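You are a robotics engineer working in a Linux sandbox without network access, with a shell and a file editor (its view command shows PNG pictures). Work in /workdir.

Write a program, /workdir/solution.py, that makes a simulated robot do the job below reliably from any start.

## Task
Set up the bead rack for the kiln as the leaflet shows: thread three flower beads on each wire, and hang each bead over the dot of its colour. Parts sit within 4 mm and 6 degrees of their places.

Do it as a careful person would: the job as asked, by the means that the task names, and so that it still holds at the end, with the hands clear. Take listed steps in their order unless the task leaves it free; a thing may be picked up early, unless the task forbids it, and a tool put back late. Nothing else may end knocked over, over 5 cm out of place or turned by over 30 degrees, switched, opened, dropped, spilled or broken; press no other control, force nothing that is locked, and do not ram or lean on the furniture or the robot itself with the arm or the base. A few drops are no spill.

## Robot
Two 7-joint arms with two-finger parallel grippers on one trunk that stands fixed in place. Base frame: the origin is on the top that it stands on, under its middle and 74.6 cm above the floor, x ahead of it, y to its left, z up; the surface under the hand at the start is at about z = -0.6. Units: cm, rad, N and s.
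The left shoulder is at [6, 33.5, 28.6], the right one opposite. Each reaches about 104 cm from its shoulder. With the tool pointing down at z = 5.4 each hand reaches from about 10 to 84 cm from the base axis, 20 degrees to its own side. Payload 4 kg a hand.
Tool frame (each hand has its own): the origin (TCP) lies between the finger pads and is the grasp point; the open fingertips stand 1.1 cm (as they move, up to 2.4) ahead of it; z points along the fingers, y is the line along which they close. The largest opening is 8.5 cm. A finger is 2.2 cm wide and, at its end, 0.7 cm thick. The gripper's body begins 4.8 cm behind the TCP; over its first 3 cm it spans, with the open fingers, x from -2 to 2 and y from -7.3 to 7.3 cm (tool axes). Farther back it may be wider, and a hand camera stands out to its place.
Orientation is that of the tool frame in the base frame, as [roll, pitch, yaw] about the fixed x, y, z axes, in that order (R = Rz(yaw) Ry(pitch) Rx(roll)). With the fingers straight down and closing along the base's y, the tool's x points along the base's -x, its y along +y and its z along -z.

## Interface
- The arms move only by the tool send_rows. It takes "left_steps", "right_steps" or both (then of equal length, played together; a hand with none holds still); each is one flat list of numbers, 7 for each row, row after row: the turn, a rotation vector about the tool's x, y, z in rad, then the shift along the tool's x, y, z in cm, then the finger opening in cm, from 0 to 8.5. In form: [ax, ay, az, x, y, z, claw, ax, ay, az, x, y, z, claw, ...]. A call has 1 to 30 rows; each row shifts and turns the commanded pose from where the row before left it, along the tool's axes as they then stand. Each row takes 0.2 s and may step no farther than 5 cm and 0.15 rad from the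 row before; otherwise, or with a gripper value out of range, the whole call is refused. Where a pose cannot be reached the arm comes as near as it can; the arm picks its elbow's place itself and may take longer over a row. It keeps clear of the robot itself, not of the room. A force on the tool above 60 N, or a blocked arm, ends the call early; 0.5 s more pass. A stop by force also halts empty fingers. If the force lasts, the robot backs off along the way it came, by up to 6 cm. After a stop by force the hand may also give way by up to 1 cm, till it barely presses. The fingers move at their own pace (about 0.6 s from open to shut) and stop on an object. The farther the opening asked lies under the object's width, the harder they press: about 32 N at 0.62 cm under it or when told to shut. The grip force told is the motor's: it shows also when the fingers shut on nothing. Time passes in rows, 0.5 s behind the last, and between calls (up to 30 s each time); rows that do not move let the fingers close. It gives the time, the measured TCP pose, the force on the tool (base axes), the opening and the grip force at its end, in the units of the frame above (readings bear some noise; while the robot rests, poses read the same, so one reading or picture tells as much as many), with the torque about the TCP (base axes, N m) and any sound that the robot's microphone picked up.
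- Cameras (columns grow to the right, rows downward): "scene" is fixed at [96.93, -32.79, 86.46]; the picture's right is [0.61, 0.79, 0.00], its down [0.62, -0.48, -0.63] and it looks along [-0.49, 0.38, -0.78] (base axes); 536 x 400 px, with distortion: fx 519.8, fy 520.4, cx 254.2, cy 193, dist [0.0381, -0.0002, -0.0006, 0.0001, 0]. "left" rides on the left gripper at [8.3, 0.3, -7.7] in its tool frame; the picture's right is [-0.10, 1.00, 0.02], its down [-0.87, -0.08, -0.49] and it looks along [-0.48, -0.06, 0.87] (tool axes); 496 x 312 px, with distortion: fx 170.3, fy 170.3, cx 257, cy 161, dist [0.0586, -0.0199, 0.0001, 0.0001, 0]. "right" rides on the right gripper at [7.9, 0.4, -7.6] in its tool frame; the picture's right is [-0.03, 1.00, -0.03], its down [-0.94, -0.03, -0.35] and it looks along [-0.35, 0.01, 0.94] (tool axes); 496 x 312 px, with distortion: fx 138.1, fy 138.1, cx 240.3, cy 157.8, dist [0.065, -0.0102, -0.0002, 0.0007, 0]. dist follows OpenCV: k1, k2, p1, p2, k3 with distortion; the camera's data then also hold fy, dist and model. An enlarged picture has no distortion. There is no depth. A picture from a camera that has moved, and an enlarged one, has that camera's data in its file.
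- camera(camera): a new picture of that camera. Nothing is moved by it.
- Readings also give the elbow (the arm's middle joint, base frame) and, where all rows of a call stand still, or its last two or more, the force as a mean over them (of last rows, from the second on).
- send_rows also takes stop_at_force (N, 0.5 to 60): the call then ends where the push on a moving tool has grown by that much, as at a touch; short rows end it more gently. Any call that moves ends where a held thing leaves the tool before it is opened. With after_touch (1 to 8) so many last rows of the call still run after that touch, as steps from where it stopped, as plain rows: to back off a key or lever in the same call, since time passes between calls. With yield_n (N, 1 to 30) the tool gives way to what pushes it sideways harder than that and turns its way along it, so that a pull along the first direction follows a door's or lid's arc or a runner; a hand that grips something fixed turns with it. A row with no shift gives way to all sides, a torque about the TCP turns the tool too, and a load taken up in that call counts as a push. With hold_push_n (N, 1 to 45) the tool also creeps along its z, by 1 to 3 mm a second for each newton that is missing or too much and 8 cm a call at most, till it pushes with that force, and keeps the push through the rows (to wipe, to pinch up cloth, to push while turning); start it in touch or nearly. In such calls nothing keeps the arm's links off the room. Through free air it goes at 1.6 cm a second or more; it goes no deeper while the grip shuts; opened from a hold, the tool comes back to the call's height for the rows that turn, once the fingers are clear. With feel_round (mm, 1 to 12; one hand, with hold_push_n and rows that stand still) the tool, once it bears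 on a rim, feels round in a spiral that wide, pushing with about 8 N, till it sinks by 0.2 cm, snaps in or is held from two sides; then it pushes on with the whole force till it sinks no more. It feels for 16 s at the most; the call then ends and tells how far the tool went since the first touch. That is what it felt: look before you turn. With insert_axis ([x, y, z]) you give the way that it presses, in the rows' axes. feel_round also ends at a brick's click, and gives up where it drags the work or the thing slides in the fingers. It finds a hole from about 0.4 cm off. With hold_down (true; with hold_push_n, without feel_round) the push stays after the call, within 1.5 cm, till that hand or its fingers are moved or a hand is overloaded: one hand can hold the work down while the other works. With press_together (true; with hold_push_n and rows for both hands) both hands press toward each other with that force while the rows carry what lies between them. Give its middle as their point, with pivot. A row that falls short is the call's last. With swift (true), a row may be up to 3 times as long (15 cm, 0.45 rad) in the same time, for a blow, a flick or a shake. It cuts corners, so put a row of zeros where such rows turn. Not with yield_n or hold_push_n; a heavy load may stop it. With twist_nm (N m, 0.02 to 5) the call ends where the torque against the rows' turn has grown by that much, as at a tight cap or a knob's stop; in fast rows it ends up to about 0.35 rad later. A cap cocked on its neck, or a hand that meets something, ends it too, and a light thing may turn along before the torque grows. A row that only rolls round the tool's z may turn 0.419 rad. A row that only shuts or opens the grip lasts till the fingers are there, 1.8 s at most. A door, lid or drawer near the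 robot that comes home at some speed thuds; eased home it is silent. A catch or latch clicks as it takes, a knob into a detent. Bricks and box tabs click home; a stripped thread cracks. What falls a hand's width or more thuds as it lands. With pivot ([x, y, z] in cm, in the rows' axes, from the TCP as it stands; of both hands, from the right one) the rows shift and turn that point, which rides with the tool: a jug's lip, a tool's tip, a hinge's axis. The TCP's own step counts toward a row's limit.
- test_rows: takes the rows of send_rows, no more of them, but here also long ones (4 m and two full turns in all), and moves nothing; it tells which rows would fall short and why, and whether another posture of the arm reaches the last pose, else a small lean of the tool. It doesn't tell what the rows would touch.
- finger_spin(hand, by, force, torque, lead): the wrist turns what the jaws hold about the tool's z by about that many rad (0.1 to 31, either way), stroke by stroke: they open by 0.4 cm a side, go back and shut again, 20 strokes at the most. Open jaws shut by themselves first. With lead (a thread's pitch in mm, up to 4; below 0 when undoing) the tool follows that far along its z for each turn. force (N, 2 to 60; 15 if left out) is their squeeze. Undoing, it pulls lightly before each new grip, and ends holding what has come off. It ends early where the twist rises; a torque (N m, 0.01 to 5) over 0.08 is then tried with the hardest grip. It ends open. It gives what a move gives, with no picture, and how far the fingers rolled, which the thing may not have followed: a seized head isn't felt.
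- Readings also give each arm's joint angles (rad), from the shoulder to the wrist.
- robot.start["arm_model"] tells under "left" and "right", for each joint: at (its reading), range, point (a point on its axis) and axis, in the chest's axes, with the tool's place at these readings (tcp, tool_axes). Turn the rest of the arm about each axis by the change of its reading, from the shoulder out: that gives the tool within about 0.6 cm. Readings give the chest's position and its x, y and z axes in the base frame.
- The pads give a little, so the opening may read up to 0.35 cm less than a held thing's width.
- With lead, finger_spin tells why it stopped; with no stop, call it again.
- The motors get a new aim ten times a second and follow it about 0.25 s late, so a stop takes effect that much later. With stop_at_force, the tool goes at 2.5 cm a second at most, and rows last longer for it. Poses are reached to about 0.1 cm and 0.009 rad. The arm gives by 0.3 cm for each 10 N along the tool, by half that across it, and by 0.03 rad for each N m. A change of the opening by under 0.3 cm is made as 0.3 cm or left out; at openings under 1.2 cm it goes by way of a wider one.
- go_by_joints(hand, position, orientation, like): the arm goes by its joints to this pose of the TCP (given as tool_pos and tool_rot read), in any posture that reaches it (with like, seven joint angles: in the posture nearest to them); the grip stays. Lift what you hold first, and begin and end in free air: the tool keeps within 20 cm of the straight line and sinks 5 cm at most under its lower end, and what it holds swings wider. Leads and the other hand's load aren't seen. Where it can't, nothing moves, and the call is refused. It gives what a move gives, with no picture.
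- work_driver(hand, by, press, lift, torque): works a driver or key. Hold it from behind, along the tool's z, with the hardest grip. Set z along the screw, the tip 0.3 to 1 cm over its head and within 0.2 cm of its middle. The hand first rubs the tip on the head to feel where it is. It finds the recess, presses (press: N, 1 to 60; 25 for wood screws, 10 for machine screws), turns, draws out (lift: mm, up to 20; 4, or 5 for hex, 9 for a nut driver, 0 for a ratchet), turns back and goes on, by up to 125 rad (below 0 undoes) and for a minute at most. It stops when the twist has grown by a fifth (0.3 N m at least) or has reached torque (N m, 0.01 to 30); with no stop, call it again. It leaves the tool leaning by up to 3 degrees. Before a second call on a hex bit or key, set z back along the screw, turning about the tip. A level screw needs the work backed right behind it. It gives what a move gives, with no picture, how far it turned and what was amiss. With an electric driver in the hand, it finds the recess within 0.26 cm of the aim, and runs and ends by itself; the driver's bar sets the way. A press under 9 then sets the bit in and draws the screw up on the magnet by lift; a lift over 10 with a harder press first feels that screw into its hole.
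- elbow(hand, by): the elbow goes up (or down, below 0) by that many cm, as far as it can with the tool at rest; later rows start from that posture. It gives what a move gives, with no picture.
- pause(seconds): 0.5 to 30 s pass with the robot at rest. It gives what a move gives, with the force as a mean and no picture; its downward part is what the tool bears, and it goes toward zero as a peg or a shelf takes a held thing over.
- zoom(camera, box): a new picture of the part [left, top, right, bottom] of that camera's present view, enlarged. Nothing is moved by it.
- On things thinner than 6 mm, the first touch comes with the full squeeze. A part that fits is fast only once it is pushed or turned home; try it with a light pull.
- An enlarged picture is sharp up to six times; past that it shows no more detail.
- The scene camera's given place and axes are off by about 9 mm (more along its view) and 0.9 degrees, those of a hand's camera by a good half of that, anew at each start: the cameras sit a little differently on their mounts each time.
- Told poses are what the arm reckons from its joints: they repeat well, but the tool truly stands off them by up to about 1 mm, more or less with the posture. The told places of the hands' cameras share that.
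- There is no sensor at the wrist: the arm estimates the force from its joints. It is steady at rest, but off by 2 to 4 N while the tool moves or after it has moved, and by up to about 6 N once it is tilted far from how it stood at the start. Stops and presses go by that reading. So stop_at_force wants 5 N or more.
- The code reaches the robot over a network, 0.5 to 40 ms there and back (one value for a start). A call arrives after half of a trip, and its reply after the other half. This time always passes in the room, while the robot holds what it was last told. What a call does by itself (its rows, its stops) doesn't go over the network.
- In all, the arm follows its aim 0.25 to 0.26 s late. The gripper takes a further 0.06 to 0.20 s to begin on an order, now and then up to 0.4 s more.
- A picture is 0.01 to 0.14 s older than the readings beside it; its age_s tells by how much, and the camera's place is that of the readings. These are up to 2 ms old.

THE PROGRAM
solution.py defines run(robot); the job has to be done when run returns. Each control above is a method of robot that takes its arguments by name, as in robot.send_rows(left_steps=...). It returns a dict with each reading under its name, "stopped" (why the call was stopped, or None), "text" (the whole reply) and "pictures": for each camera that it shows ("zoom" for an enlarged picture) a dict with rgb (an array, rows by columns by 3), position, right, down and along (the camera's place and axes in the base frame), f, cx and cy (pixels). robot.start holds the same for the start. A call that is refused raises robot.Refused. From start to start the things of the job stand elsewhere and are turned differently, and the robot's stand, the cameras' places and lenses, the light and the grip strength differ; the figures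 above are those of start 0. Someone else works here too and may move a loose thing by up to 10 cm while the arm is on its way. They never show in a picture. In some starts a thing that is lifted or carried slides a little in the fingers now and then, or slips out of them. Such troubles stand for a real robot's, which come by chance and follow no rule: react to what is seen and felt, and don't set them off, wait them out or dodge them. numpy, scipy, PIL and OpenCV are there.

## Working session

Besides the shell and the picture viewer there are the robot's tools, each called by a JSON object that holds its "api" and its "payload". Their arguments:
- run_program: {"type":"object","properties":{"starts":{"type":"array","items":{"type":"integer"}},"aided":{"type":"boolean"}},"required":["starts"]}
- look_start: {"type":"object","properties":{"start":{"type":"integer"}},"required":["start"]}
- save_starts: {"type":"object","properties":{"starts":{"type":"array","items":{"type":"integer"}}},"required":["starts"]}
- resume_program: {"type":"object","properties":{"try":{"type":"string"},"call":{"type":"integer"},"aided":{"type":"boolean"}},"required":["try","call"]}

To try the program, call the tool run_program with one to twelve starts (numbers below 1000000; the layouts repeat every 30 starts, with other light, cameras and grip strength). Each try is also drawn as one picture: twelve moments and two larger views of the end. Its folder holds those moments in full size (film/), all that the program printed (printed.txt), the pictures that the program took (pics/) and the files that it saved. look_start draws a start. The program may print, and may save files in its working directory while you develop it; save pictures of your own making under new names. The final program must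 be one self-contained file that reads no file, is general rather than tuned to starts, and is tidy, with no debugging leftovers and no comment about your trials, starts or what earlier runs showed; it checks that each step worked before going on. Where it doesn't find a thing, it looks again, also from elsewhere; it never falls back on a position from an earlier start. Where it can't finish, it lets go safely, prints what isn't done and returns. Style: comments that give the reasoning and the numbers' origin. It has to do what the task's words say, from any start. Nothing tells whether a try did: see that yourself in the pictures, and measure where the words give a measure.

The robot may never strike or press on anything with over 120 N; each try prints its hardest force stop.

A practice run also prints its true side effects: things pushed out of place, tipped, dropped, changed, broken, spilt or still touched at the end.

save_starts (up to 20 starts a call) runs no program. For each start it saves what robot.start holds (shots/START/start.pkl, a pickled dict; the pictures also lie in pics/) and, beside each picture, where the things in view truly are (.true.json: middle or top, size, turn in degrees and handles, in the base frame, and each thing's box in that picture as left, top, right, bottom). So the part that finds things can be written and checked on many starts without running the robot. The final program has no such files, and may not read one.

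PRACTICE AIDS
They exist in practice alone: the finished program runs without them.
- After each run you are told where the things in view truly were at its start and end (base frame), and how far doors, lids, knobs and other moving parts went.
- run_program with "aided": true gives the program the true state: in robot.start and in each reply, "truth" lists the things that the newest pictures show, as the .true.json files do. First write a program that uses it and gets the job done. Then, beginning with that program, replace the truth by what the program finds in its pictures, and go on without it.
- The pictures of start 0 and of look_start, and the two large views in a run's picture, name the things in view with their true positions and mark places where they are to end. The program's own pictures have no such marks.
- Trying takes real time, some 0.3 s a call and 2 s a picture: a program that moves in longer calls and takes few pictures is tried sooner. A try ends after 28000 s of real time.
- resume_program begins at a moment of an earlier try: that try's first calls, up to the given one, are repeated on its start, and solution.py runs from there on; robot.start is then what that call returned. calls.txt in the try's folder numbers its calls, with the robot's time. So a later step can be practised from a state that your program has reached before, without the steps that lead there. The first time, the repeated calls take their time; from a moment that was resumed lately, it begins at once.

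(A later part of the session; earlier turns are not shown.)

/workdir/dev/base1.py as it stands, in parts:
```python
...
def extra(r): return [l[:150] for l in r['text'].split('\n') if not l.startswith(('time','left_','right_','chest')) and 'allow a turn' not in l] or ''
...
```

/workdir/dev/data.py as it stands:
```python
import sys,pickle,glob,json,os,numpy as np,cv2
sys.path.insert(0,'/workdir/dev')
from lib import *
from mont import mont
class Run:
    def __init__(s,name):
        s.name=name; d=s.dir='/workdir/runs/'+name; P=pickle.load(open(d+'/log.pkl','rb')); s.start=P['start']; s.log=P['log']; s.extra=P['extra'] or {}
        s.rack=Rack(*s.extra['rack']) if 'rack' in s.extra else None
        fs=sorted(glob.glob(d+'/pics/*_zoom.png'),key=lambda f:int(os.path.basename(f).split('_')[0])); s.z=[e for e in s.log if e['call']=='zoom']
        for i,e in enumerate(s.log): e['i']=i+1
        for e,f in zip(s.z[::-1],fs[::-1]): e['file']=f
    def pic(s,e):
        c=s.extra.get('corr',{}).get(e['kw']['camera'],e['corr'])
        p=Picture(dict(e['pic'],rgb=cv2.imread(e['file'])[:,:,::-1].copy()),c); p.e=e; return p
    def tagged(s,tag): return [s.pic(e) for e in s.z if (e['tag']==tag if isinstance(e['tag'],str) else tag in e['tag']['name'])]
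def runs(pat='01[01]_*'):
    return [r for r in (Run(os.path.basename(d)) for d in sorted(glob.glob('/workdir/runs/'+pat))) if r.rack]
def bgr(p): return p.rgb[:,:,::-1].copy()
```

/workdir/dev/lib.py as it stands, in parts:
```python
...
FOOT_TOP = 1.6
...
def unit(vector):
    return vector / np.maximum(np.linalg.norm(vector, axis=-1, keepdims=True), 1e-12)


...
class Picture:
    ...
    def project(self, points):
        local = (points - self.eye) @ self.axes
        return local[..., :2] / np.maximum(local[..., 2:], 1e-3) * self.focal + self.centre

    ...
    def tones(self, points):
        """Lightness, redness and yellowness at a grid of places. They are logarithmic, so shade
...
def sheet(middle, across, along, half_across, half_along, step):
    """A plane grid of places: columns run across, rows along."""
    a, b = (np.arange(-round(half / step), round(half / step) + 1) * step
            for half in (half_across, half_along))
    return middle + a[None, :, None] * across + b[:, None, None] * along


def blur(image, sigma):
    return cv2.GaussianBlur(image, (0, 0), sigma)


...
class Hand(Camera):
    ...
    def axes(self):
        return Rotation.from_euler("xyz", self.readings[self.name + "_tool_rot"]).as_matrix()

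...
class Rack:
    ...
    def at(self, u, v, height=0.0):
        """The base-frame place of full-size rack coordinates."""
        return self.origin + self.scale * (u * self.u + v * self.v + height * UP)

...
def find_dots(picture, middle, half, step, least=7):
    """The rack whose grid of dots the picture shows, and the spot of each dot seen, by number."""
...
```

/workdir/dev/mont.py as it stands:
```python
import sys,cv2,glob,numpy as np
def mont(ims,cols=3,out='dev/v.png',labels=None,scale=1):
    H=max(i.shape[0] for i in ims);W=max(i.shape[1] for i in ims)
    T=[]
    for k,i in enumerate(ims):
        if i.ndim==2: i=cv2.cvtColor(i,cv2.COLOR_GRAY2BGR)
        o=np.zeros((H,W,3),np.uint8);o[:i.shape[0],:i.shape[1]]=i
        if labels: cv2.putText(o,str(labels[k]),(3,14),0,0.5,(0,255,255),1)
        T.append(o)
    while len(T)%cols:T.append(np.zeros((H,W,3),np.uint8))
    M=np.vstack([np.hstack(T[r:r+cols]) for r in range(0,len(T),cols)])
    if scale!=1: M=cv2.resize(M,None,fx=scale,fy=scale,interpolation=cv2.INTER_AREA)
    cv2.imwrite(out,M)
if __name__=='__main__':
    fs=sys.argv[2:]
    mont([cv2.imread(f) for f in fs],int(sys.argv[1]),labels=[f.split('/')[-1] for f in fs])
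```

View /workdir/dev/v.png

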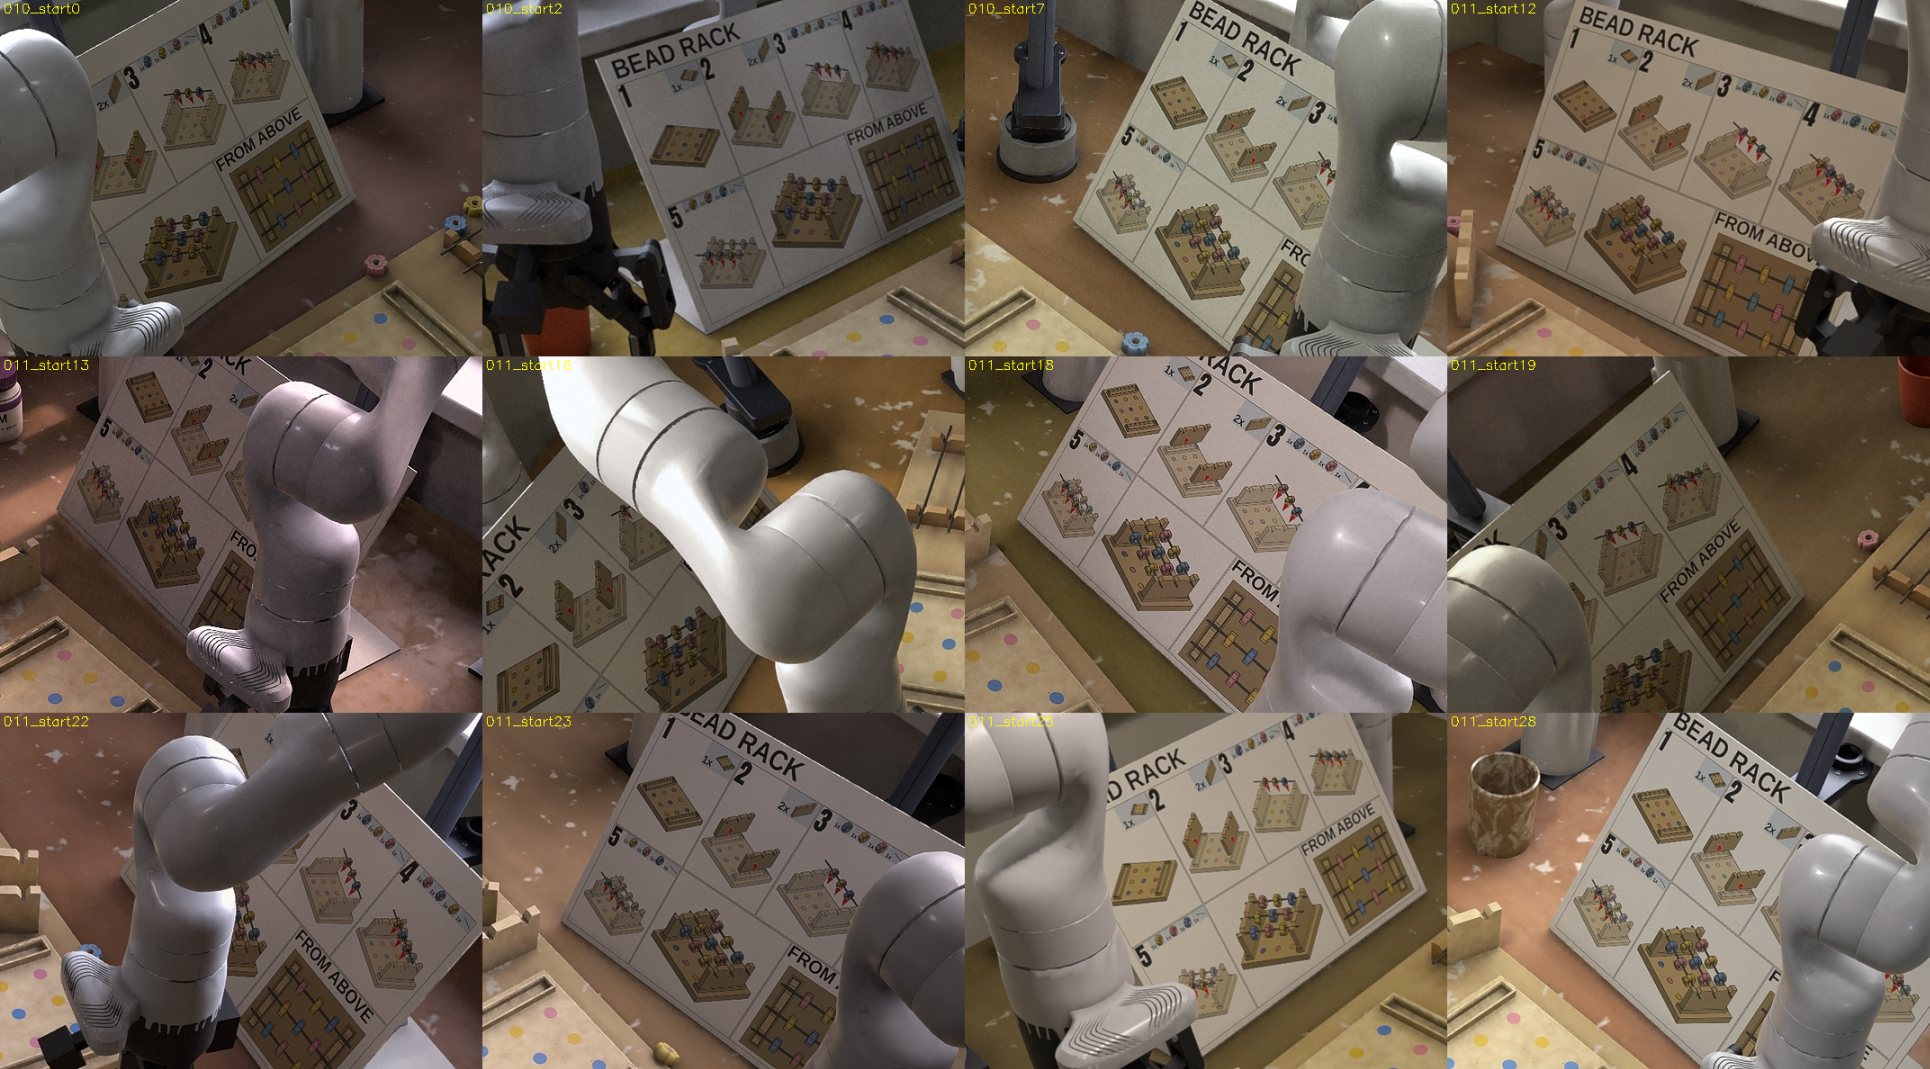

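```bash
cd /workdir; python3 - <<'E'
import sys; sys.path.insert(0,'dev')
from data import *
r=Run('011_start17')
m=r.start['arm_model']
print(m.keys())
for h in m: print(h,m[h])
print([k for k in r.start])
print(r.start['left_joint angles'],r.start['left_elbow'])
for e in [e for e in r.log if 'left_steps' in e['kw']]: print(e['i'],len(e['kw']['left_steps'])//7,e.get('left_tool_pos'),e.get('left_tool_rot'),e.get('left_joint angles'),e.get('left_elbow'))
import pickle
for i in range(0,40):
    s=pickle.load(open(f'shots/{i}/start.pkl','rb')); print(i,s['left_joint angles'],s['right_joint angles'],np.round(np.array(s['arm_model']['left']['point'][1])+s['chest position'],1))
E
```

```text
dict_keys(['left', 'right'])
left {'at': [2.07624, -0.4208, 1.40499, 1.73433, 0.41399, 1.48737, 2.41658], 'range': [[-3.05433, 3.05433], [-2.19911, 2.19911], [-3.05433, 3.05433], [0.03491, 2.53073], [-3.05433, 3.05433], [-2.04204, 2.04204], [-3.05433, 3.05433]], 'point': [[6.0, 33.0, -12.83], [6.47, 32.74, 0.0], [11.19, 39.95, 19.21], [14.98, 47.02, 38.67], [30.19, 32.82, 37.21], [38.09, 25.82, 36.34], [38.07, 25.77, 19.6]], 'axis': [[0.0, 0.0, -1.0], [0.8749, -0.4842, 0.0], [0.1978, 0.3574, 0.9128], [0.5803, 0.7078, -0.4029], [0.7473, -0.6594, -0.0821], [0.6615, 0.7499, -0.0022], [-0.0006, -0.0024, -1.0]], 'slides': [False, False, False, False, False, False, False], 'tcp': [38.06, 25.74, 5.39], 'tool_axes': [[-1.0, -0.0021, 0.0006], [-0.0021, 1.0, -0.0024], [-0.0006, -0.0024, -1.0]]}
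right {'at': [0.46862, 0.21328, -0.26354, 1.51547, 0.05742, 1.42052, 2.40541], 'range': [[-3.05433, 3.05433], [-2.19911, 2.19911], [-3.05433, 3.05433], [0.03491, 2.53073], [-3.05433, 3.05433], [-2.04204, 2.04204], [-3.05433, 3.05433]], 'point': [[6.0, -33.0, -12.83], [6.24, -33.48, 0.0], [10.5, -32.04, 20.56], [14.05, -29.55, 41.16], [28.92, -15.26, 38.07], [36.68, -8.22, 36.48], [36.68, -8.23, 19.74]], 'axis': [[0.0, 0.0, 1.0], [-0.4517, 0.8922, 0.0], [-0.1889, -0.0956, -0.9773], [-0.6632, 0.7464, 0.0551], [-0.7336, -0.6629, 0.15], [-0.6706, 0.7418, -0.0016], [-0.0008, 0.0014, 1.0]], 'slides': [False, False, False, False, False, False, False], 'tcp': [36.69, -8.25, 5.53], 'tool_axes': [[-1.0, 0.0011, -0.0008], [0.0011, 1.0, -0.0014], [0.0008, -0.0014, -1.0]]}
['stopped', 'text', 'time', 'left_tool_pos', 'left_tool_rot', 'left_ft_force', 'left_moment', 'left_opening', 'left_grasp_force', 'left_joint angles', 'left_elbow', 'right_tool_pos', 'right_tool_rot', 'right_ft_force', 'right_moment', 'right_opening', 'right_grasp_force', 'right_joint angles', 'right_elbow', 'chest position', 'chest axes', 'truth', 'pictures', 'arm_model']
[2.077, -0.421, 1.405, 1.735, 0.414, 1.487, 2.417] [14.98, 47.0, 67.2]
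4 23 [48.63, 37.84, 20.32] [3.14, 0.003, 0.124] [2.543, -0.445, 2.529, 1.737, 0.286, 1.056, -0.236] [21.6, 41.6, 66.7]
64 14 [46.8, 6.98, 19.75] [3.14, 0.004, -1.782] [3.063, -0.728, 2.08, 1.566, 0.66, 1.248, 0.689] [33.59, 33.71, 60.4]
66 3 [54.46, 8.57, 11.8] [3.142, -0.005, -1.787] [3.06, -0.944, 2.136, 1.449, 0.82, 1.199, 0.756] [39.8, 34.3, 53.7]
68 9 [44.46, 3.51, 11.86] [3.14, -0.005, -0.965] [3.058, -1.157, 1.656, 1.682, 1.168, 1.443, -0.592] [44.2, 34.91, 46.1]
0 [-0.066, 0.36, -0.693, 1.623, 0.241, 1.246, 2.47] [-0.318, 0.349, -0.922, 1.703, 0.293, 1.234, 2.47] [ 6.  33.6 28.6]
1 [-0.084, 0.208, -0.55, 1.559, 0.11, 1.405, 2.669] [-0.651, 0.55, -1.323, 1.468, 0.532, 1.531, 2.487] [ 6.  33.5 28.6]
2 [0.401, 0.241, -0.367, 1.541, 0.087, 1.377, 2.367] [-0.433, 0.456, -0.878, 1.621, 0.367, 1.239, 2.625] [ 6.2 33.5 28.6]
3 [0.326, 0.623, -0.38, 1.002, 0.218, 1.552, 2.496] [2.126, -0.534, 1.321, 1.765, 0.52, 1.531, 2.279] [ 6.2 33.5 28.6]
4 [-0.101, 0.258, -0.62, 1.599, 0.154, 1.335, 2.601] [-0.166, 0.262, -0.714, 1.543, 0.173, 1.401, 2.583] [ 6.  33.5 28.6]
5 [0.342, 0.185, -0.374, 1.543, 0.068, 1.428, 2.423] [0.639, 0.475, 1.141, 1.569, -0.435, 1.381, -2.599] [ 6.2 33.5 28.6]
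6 [-0.248, 0.36, -0.942, 1.517, 0.291, 1.414, 2.433] [-0.562, 0.691, -1.208, 1.408, 0.642, 1.47, 2.519] [ 5.9 33.5 28.6]
7 [0.473, 0.23, -0.281, 1.492, 0.065, 1.428, 2.388] [-0.738, 0.688, -1.26, 1.588, 0.665, 1.361, 2.543] [ 6.2 33.5 28.6]
8 [-0.026, 0.307, -0.625, 1.517, 0.182, 1.375, 2.529] [-0.735, 0.738, -1.517, 1.653, 0.742, 1.471, 2.292] [ 6.  33.6 28.6]
9 [-0.374, 0.429, -0.895, 1.391, 0.333, 1.475, 2.634] [-0.328, 0.325, -0.974, 1.536, 0.271, 1.422, 2.48] [ 5.8 33.5 28.6]
10 [-0.031, 0.337, -0.663, 1.536, 0.211, 1.342, 2.489] [0.555, 0.443, 0.838, 1.635, -0.346, 1.218, -2.787] [ 6.  33.5 28.6]
11 [0.284, 0.396, -0.393, 1.407, 0.15, 1.368, 2.463] [0.621, 0.613, 1.161, 1.51, -0.565, 1.391, -2.569] [ 6.1 33.5 28.6]
12 [0.398, 0.672, -0.349, 0.956, 0.215, 1.545, 2.461] [0.312, 0.553, 0.939, 1.531, -0.456, 1.293, -2.459] [ 6.2 33.5 28.6]
13 [-0.087, 0.309, -0.67, 1.599, 0.197, 1.304, 2.529] [0.026, 0.396, -0.632, 1.609, 0.244, 1.216, 2.435] [ 6.  33.5 28.6]
14 [-0.34, 0.368, -0.653, 1.651, 0.236, 1.203, 2.777] [-0.37, 0.518, -0.902, 1.585, 0.422, 1.246, 2.536] [ 5.8 33.5 28.6]
15 [-0.204, 0.33, -0.801, 1.658, 0.248, 1.255, 2.496] [-0.393, 0.534, -1.054, 1.415, 0.464, 1.456, 2.487] [ 5.9 33.5 28.6]
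16 [-0.445, 0.574, -1.182, 1.391, 0.527, 1.517, 2.44] [-0.723, 0.492, -1.518, 1.667, 0.494, 1.461, 2.293] [ 5.8 33.5 28.6]
17 [2.077, -0.421, 1.405, 1.735, 0.414, 1.487, 2.417] [0.469, 0.213, -0.264, 1.515, 0.058, 1.421, 2.405] [ 6.5 32.7 28.6]
18 [0.428, 0.199, -0.297, 1.501, 0.058, 1.45, 2.416] [-0.641, 0.538, -1.299, 1.452, 0.513, 1.534, 2.505] [ 6.2 33.5 28.6]
19 [-0.368, 0.567, -1.0, 1.52, 0.485, 1.321, 2.459] [-0.099, 0.367, -0.726, 1.648, 0.255, 1.225, 2.459] [ 5.8 33.5 28.6]
20 [-2.241, -0.805, -1.281, 1.682, -0.771, 1.696, -2.189] [0.49, 0.218, -0.243, 1.531, 0.054, 1.396, 2.402] [ 5.6 32.7 28.6]
21 [0.679, 0.339, -0.117, 1.553, 0.044, 1.251, 2.342] [0.637, 0.422, 1.25, 1.461, -0.398, 1.543, -2.546] [ 6.3 33.4 28.6]
22 [-0.613, 0.417, -1.056, 1.552, 0.367, 1.388, 2.665] [0.028, 0.408, -0.635, 1.621, 0.257, 1.196, 2.423] [ 5.7 33.4 28.6]
23 [-0.41, 0.585, -1.136, 1.424, 0.529, 1.461, 2.426] [-0.305, 0.545, -0.908, 1.506, 0.436, 1.306, 2.494] [ 5.8 33.5 28.6]
24 [-0.19, 0.36, -0.859, 1.569, 0.278, 1.34, 2.442] [0.339, 0.178, -0.37, 1.534, 0.065, 1.442, 2.429] [ 5.9 33.5 28.6]
25 [0.576, 0.188, -0.112, 1.503, 0.021, 1.45, 2.454] [0.478, 0.415, 0.71, 1.632, -0.286, 1.201, -2.845] [ 6.3 33.5 28.6]
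26 [0.283, 0.384, -0.387, 1.391, 0.145, 1.395, 2.473] [0.524, 0.41, 1.107, 1.634, -0.375, 1.333, -2.503] [ 6.2 33.5 28.6]
27 [-0.234, 0.307, -0.421, 1.724, 0.136, 1.14, 2.915] [-0.017, 0.374, -0.712, 1.489, 0.246, 1.372, 2.435] [ 5.9 33.5 28.6]
28 [0.4, 0.627, -0.278, 0.897, 0.161, 1.637, 2.529] [0.52, 0.541, 1.14, 1.534, -0.497, 1.386, -2.485] [ 6.2 33.5 28.6]
29 [-0.459, 0.688, -1.161, 1.41, 0.628, 1.442, 2.45] [0.045, 0.38, -0.606, 1.578, 0.225, 1.253, 2.45] [ 5.8 33.5 28.6]
30 [-0.047, 0.578, -0.689, 1.405, 0.37, 1.292, 2.48] [-0.332, 0.298, -0.955, 1.496, 0.243, 1.473, 2.517] [ 6.  33.5 28.6]
31 [-0.007, 0.33, -0.646, 1.482, 0.201, 1.395, 2.494] [-0.531, 0.567, -1.105, 1.637, 0.529, 1.271, 2.468] [ 6.  33.6 28.6]
32 [0.417, 0.232, -0.335, 1.56, 0.077, 1.363, 2.381] [-0.754, 0.44, -1.246, 1.518, 0.417, 1.482, 2.644] [ 6.2 33.5 28.6]
33 [0.297, 0.401, -0.393, 1.375, 0.152, 1.396, 2.454] [1.936, -0.56, 1.391, 1.663, 0.552, 1.588, 2.574] [ 6.2 33.5 28.6]
34 [-0.724, 0.386, -1.379, 1.691, 0.386, 1.386, 2.428] [-0.122, 0.307, -0.733, 1.518, 0.206, 1.396, 2.524] [ 5.6 33.4 28.6]
35 [0.202, 0.621, -0.501, 1.203, 0.288, 1.386, 2.466] [0.546, 0.553, 1.141, 1.494, -0.504, 1.417, -2.527] [ 6.1 33.5 28.6]
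36 [-0.192, 0.346, -0.791, 1.682, 0.26, 1.222, 2.482] [-0.222, 0.22, -0.724, 1.504, 0.145, 1.471, 2.634] [ 5.9 33.5 28.6]
37 [0.077, 0.414, -0.614, 1.562, 0.246, 1.246, 2.412] [-0.724, 0.63, -1.21, 1.546, 0.595, 1.379, 2.608] [ 6.  33.5 28.6]
38 [-0.241, 0.367, -0.887, 1.646, 0.295, 1.271, 2.44] [-0.668, 0.578, -1.361, 1.494, 0.564, 1.52, 2.454] [ 5.9 33.5 28.6]
39 [-0.597, 0.422, -1.375, 1.538, 0.414, 1.522, 2.36] [-0.44, 0.319, -1.08, 1.541, 0.284, 1.449, 2.487] [ 5.7 33.4 28.6]
```

```bash
cd /workdir; python3 - <<'E'
import sys; sys.path.insert(0,'dev')
from data import *
r=Run('011_start13')
mont([bgr(p) for p in r.tagged('survey')],4,scale=0.9)
E
```

```text
(no output)
```

View /workdir/dev/v.png

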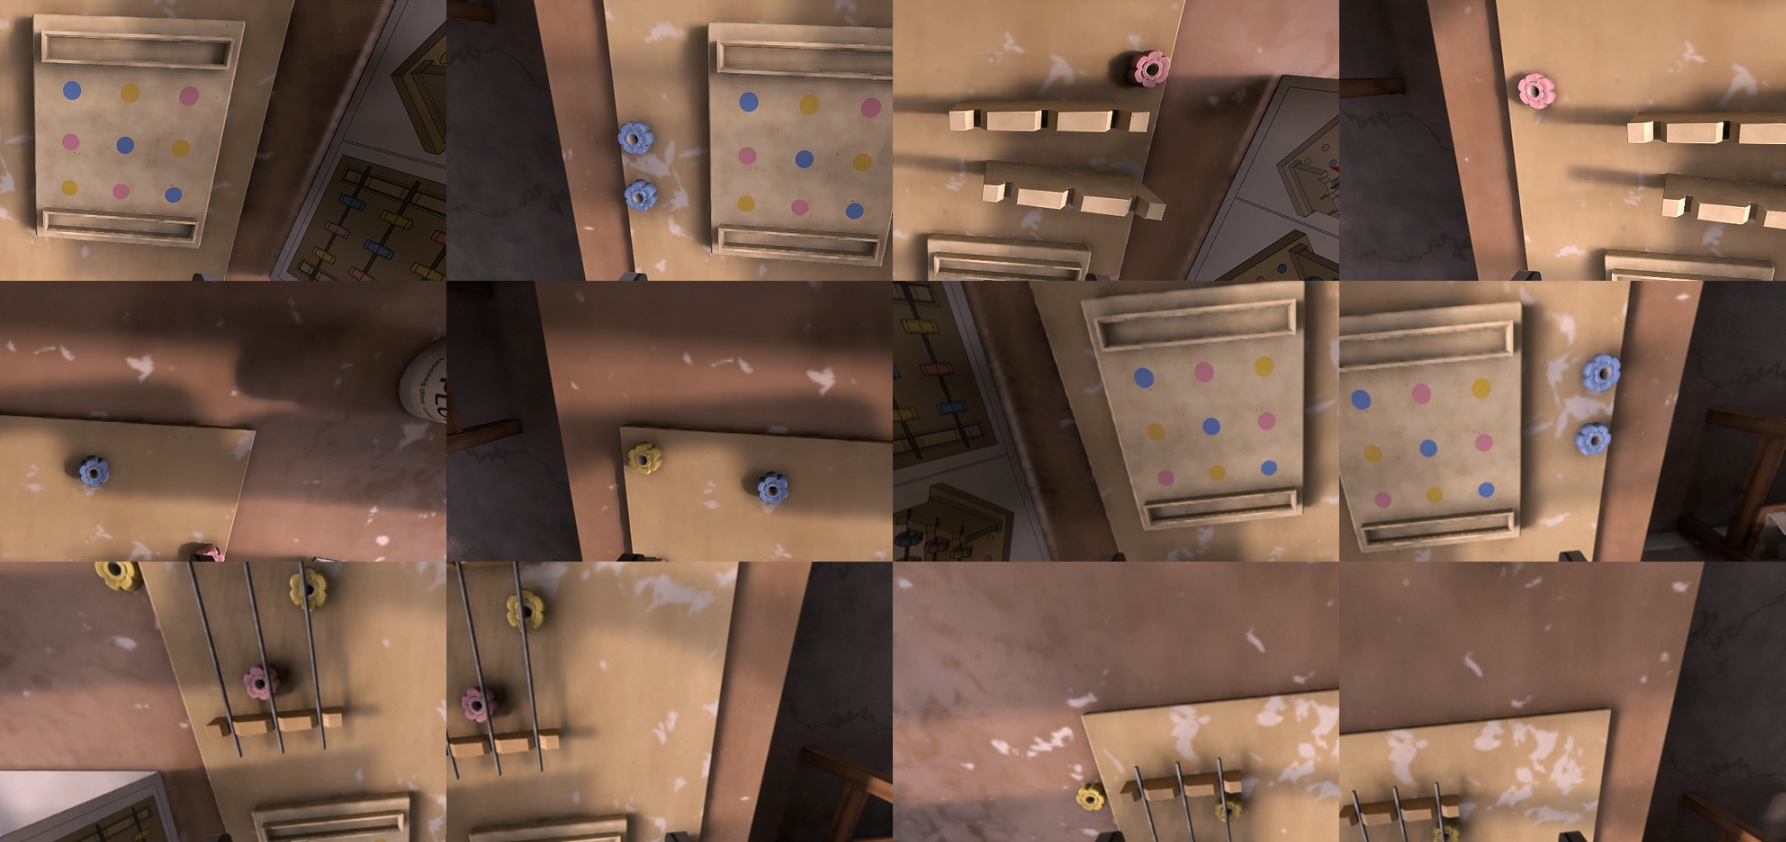

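```bash
cd /workdir && python3 - <<'E'
import sys; sys.path.insert(0,'dev')
from data import *
ims=[];lab=[]
for r in runs():
    ps=r.tagged('flower')
    for p in ps:
        t=p.e['tag']; X=np.array(t['centre']); d=unit(X-p.eye); a=unit(np.cross(p.axes[:,1],d)); b=np.cross(d,a)
        px=p.project(sheet(X,a,b,2.2,2.2,0.042)).astype(np.float32)
        ims.append(cv2.remap(cv2.GaussianBlur(bgr(p),(0,0),0.7),px[...,0],px[...,1],1)); lab.append(r.name[9:] if len(ims)%18==1 else '')
    while len(ims)%18: ims.append(ims[0]*0); lab.append('')
mont(ims,18,labels=lab)
E
```

```text
(no output)
```

View /workdir/dev/v.png

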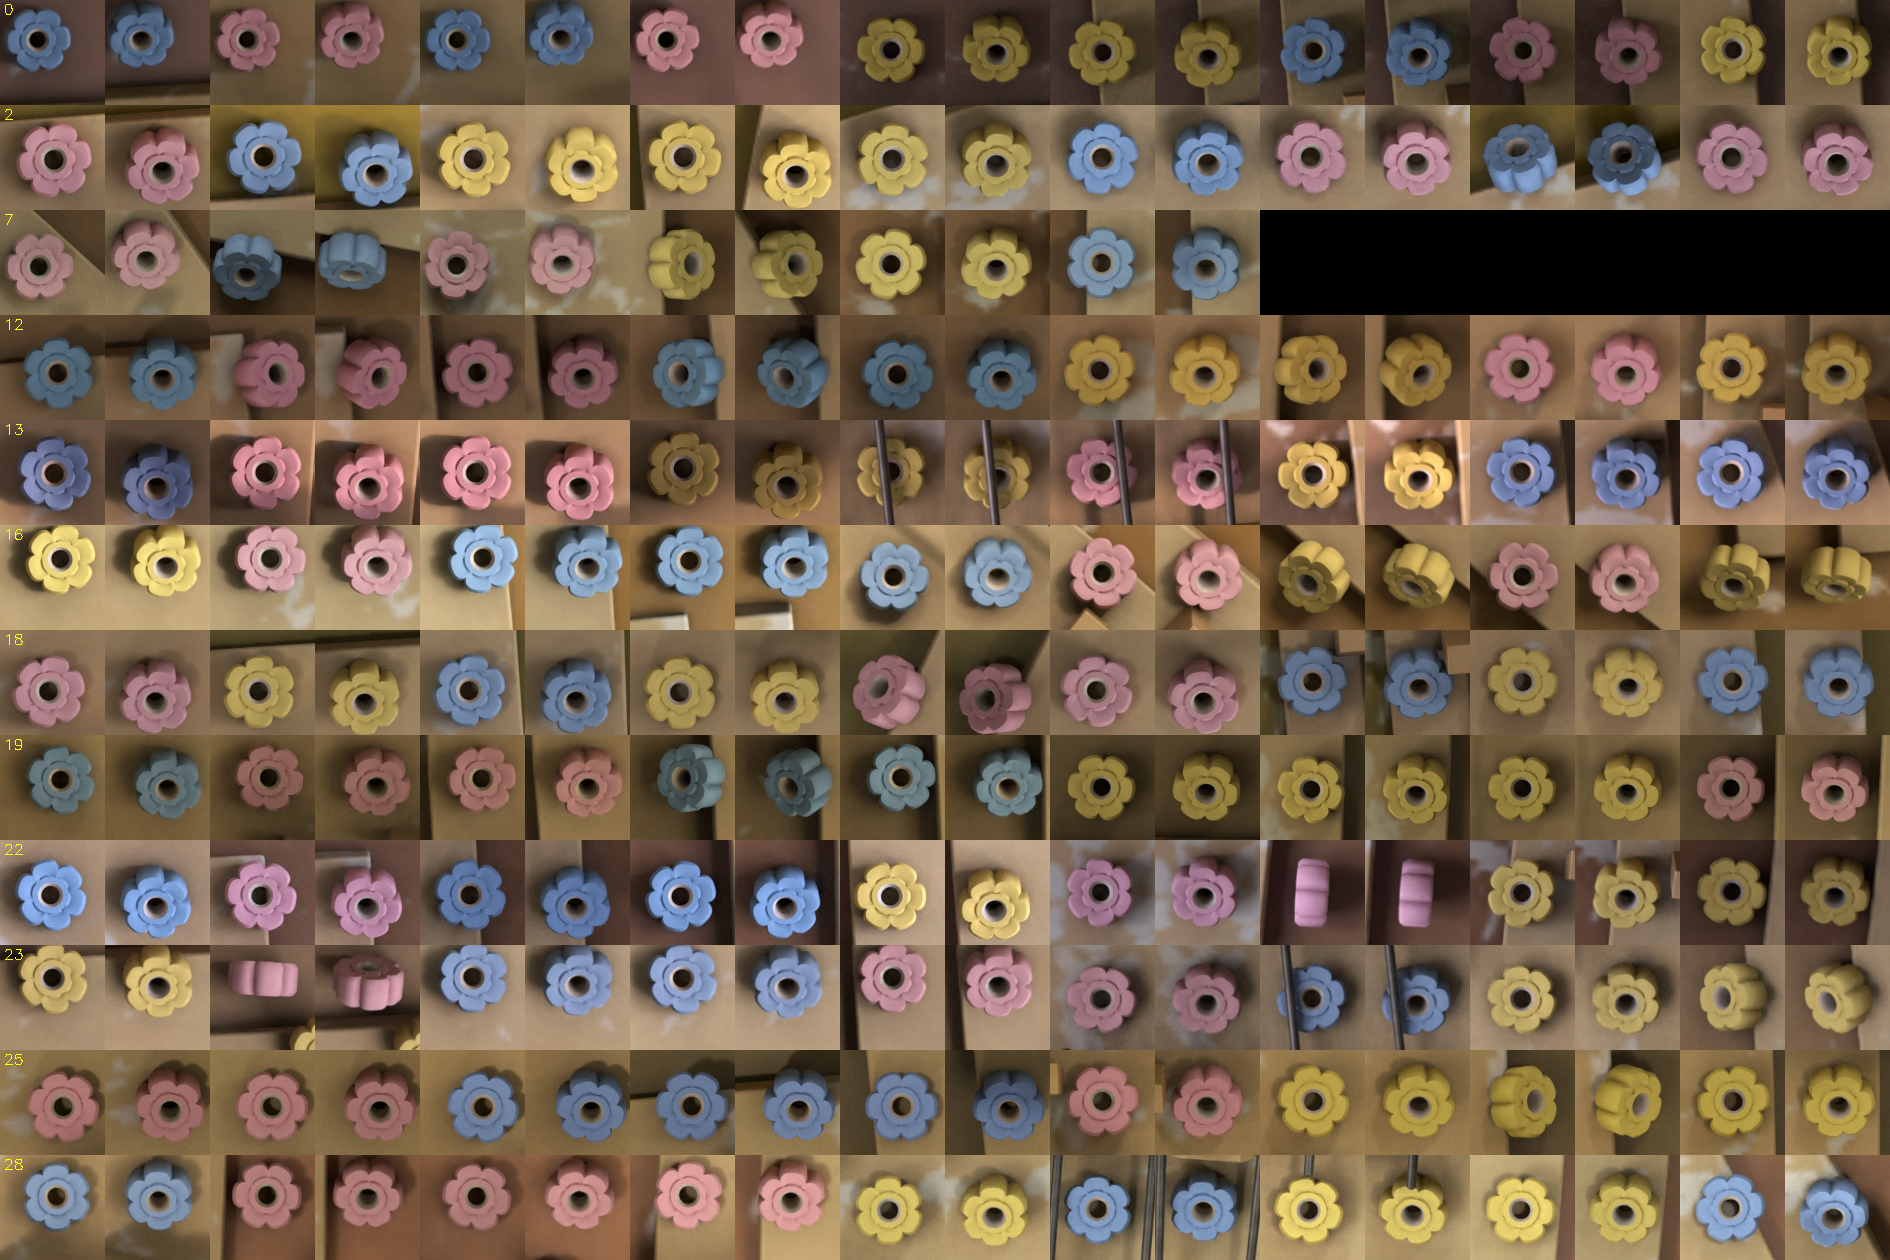

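```bash
cd /workdir && python3 - <<'E'
s=open('dev/data.py').read()
s=s.replace("c=s.extra.get('corr',{}).get(e['kw']['camera'],e['corr'])","c=e['corr'] if np.any(e['corr']) else s.extra.get('corr',{}).get(e['kw']['camera'],e['corr'])")
open('dev/data.py','w').write(s)
E
cat > dev/t.py <<'E'
import sys; sys.path.insert(0,'dev')
from data import *
rows=[]
for r in runs():
    rk=r.rack; top=rk.at(0,0,FOOT_TOP)
    im=np.full((400,470,3),255,np.uint8)
    P=lambda h:(np.clip(h[...,0]*200+170,0,469).astype(int),np.clip(290-h[...,1]*130,0,399).astype(int))
    off=[]
    for bg in (1,0):
      for p in r.tagged('flower'):
        t=p.e['tag']; X=np.array(t['centre']); d=unit(X-p.eye); a=unit(np.cross(p.axes[:,1],d)); b=np.cross(d,a)
        g=sheet(X,a,b,2.6,2.6,0.06); T=blur(p.tones(g),0.7); rr=np.linalg.norm(g-X,axis=2)
        h=T[(rr>1.8) if bg else (rr>0.85)&(rr<1.05)][:,1:]
        if t['tilt'] and not bg: continue
        x,y=P(h); im[y,x]=(170,170,170) if bg else (0,140,0)
    for cam,col in (('right',(0,0,255)),('left',(255,0,0)),('scene',(0,0,0))):
        for p in [p for p in r.tagged('cal') if p.e['kw']['camera']==cam][:3]:
            _,sp=find_dots(p,top,12,0.05,5)
            for s in sp.values(): x,y=P(s[3:]); cv2.circle(im,(int(x),int(y)),2,col,-1)
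    cv2.drawMarker(im,(170,290),(0,0,0),0,10)
    rows.append(im)
mont(rows,4,labels=[r.name for r in runs()])
E
python3 dev/t.py
```

```text
(no output)
```

View /workdir/dev/v.png

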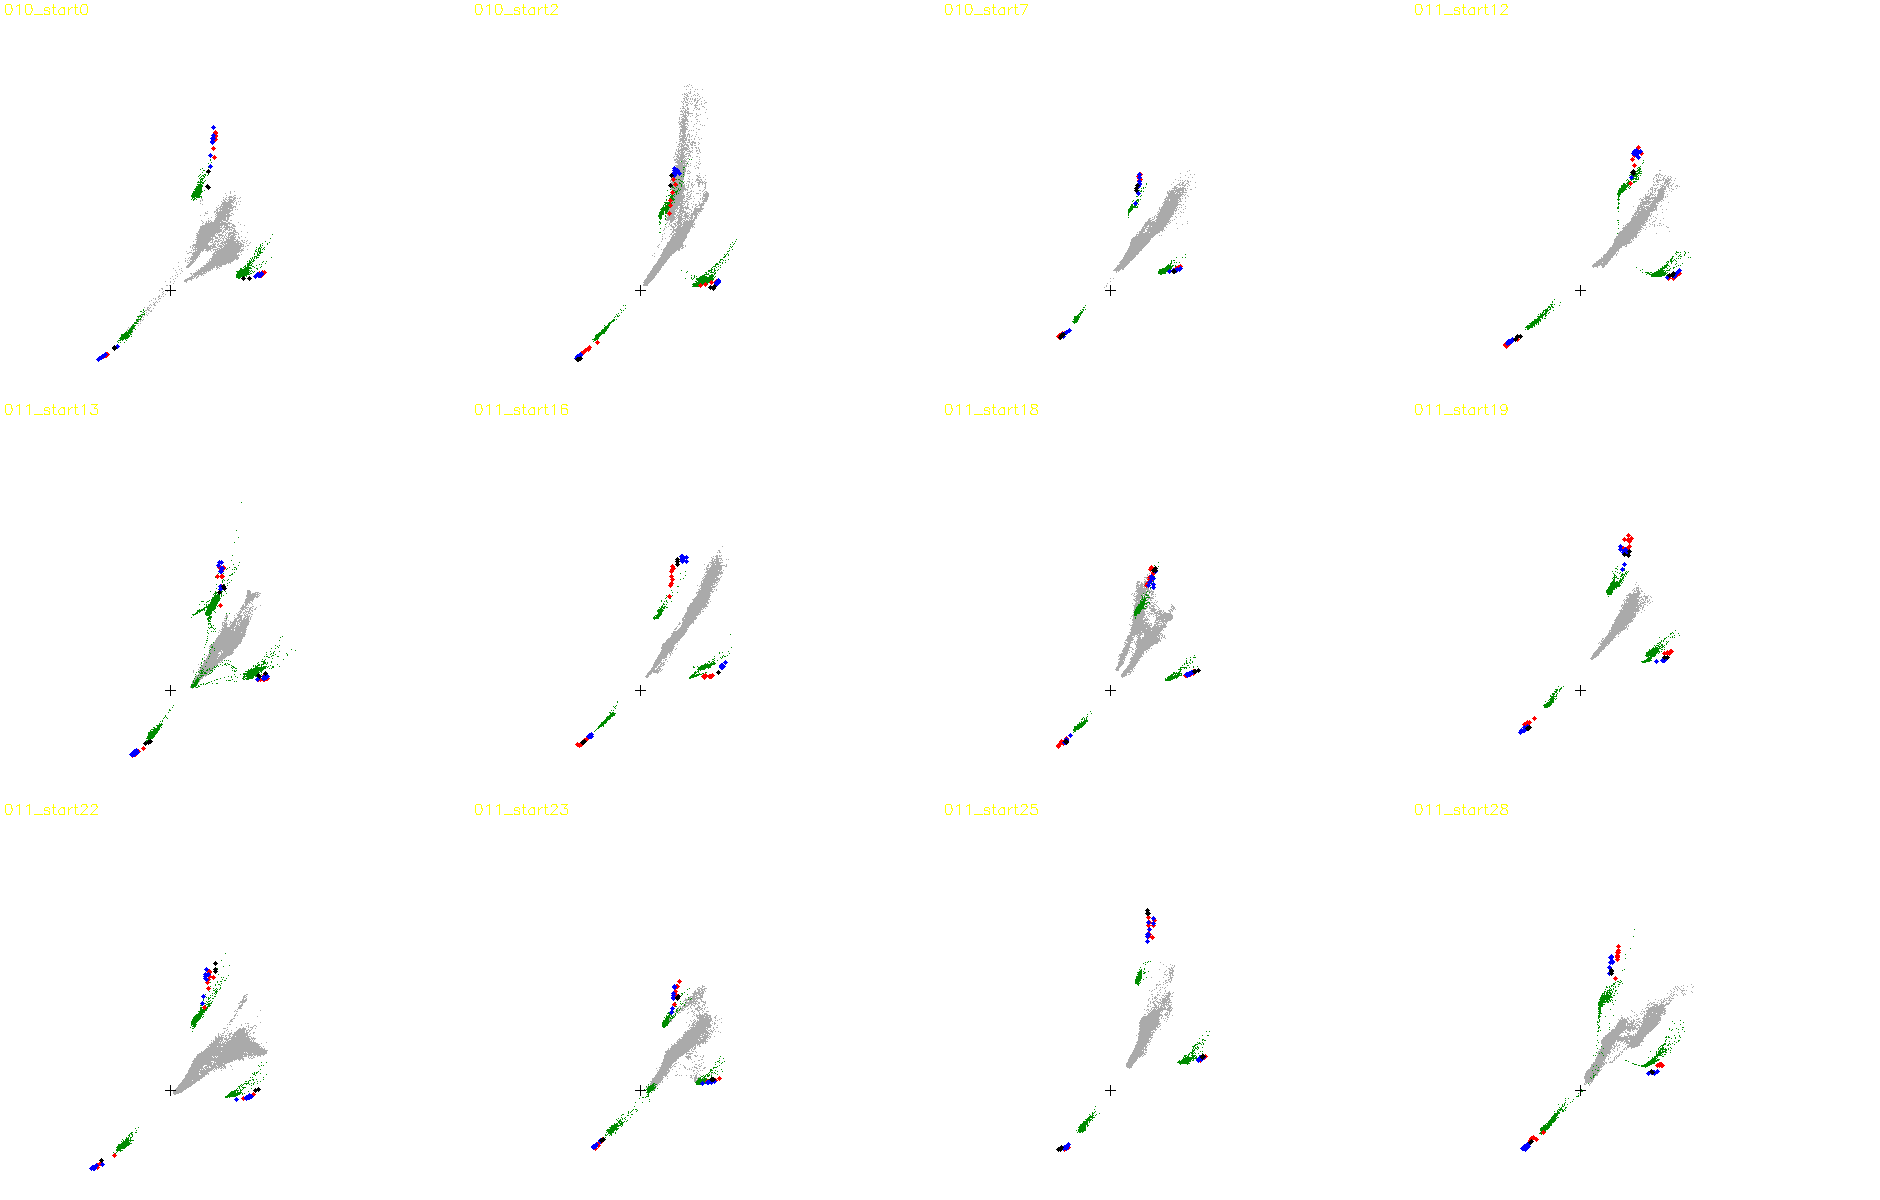

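```bash
cd /workdir; python3 - <<'E'
import sys; sys.path.insert(0,'dev')
from data import *
ims=[];lab=[]
for k,r in enumerate(runs()):
    ps=r.tagged('plate'); ims+=[bgr(ps[0]),bgr(ps[3])]; lab+=[r.name,'']
    if k%2: ims.append(bgr(r.tagged('wires')[k//2%2])); lab.append('')
mont(ims,5,labels=lab,scale=0.7)
E
```

```text
(no output)
```

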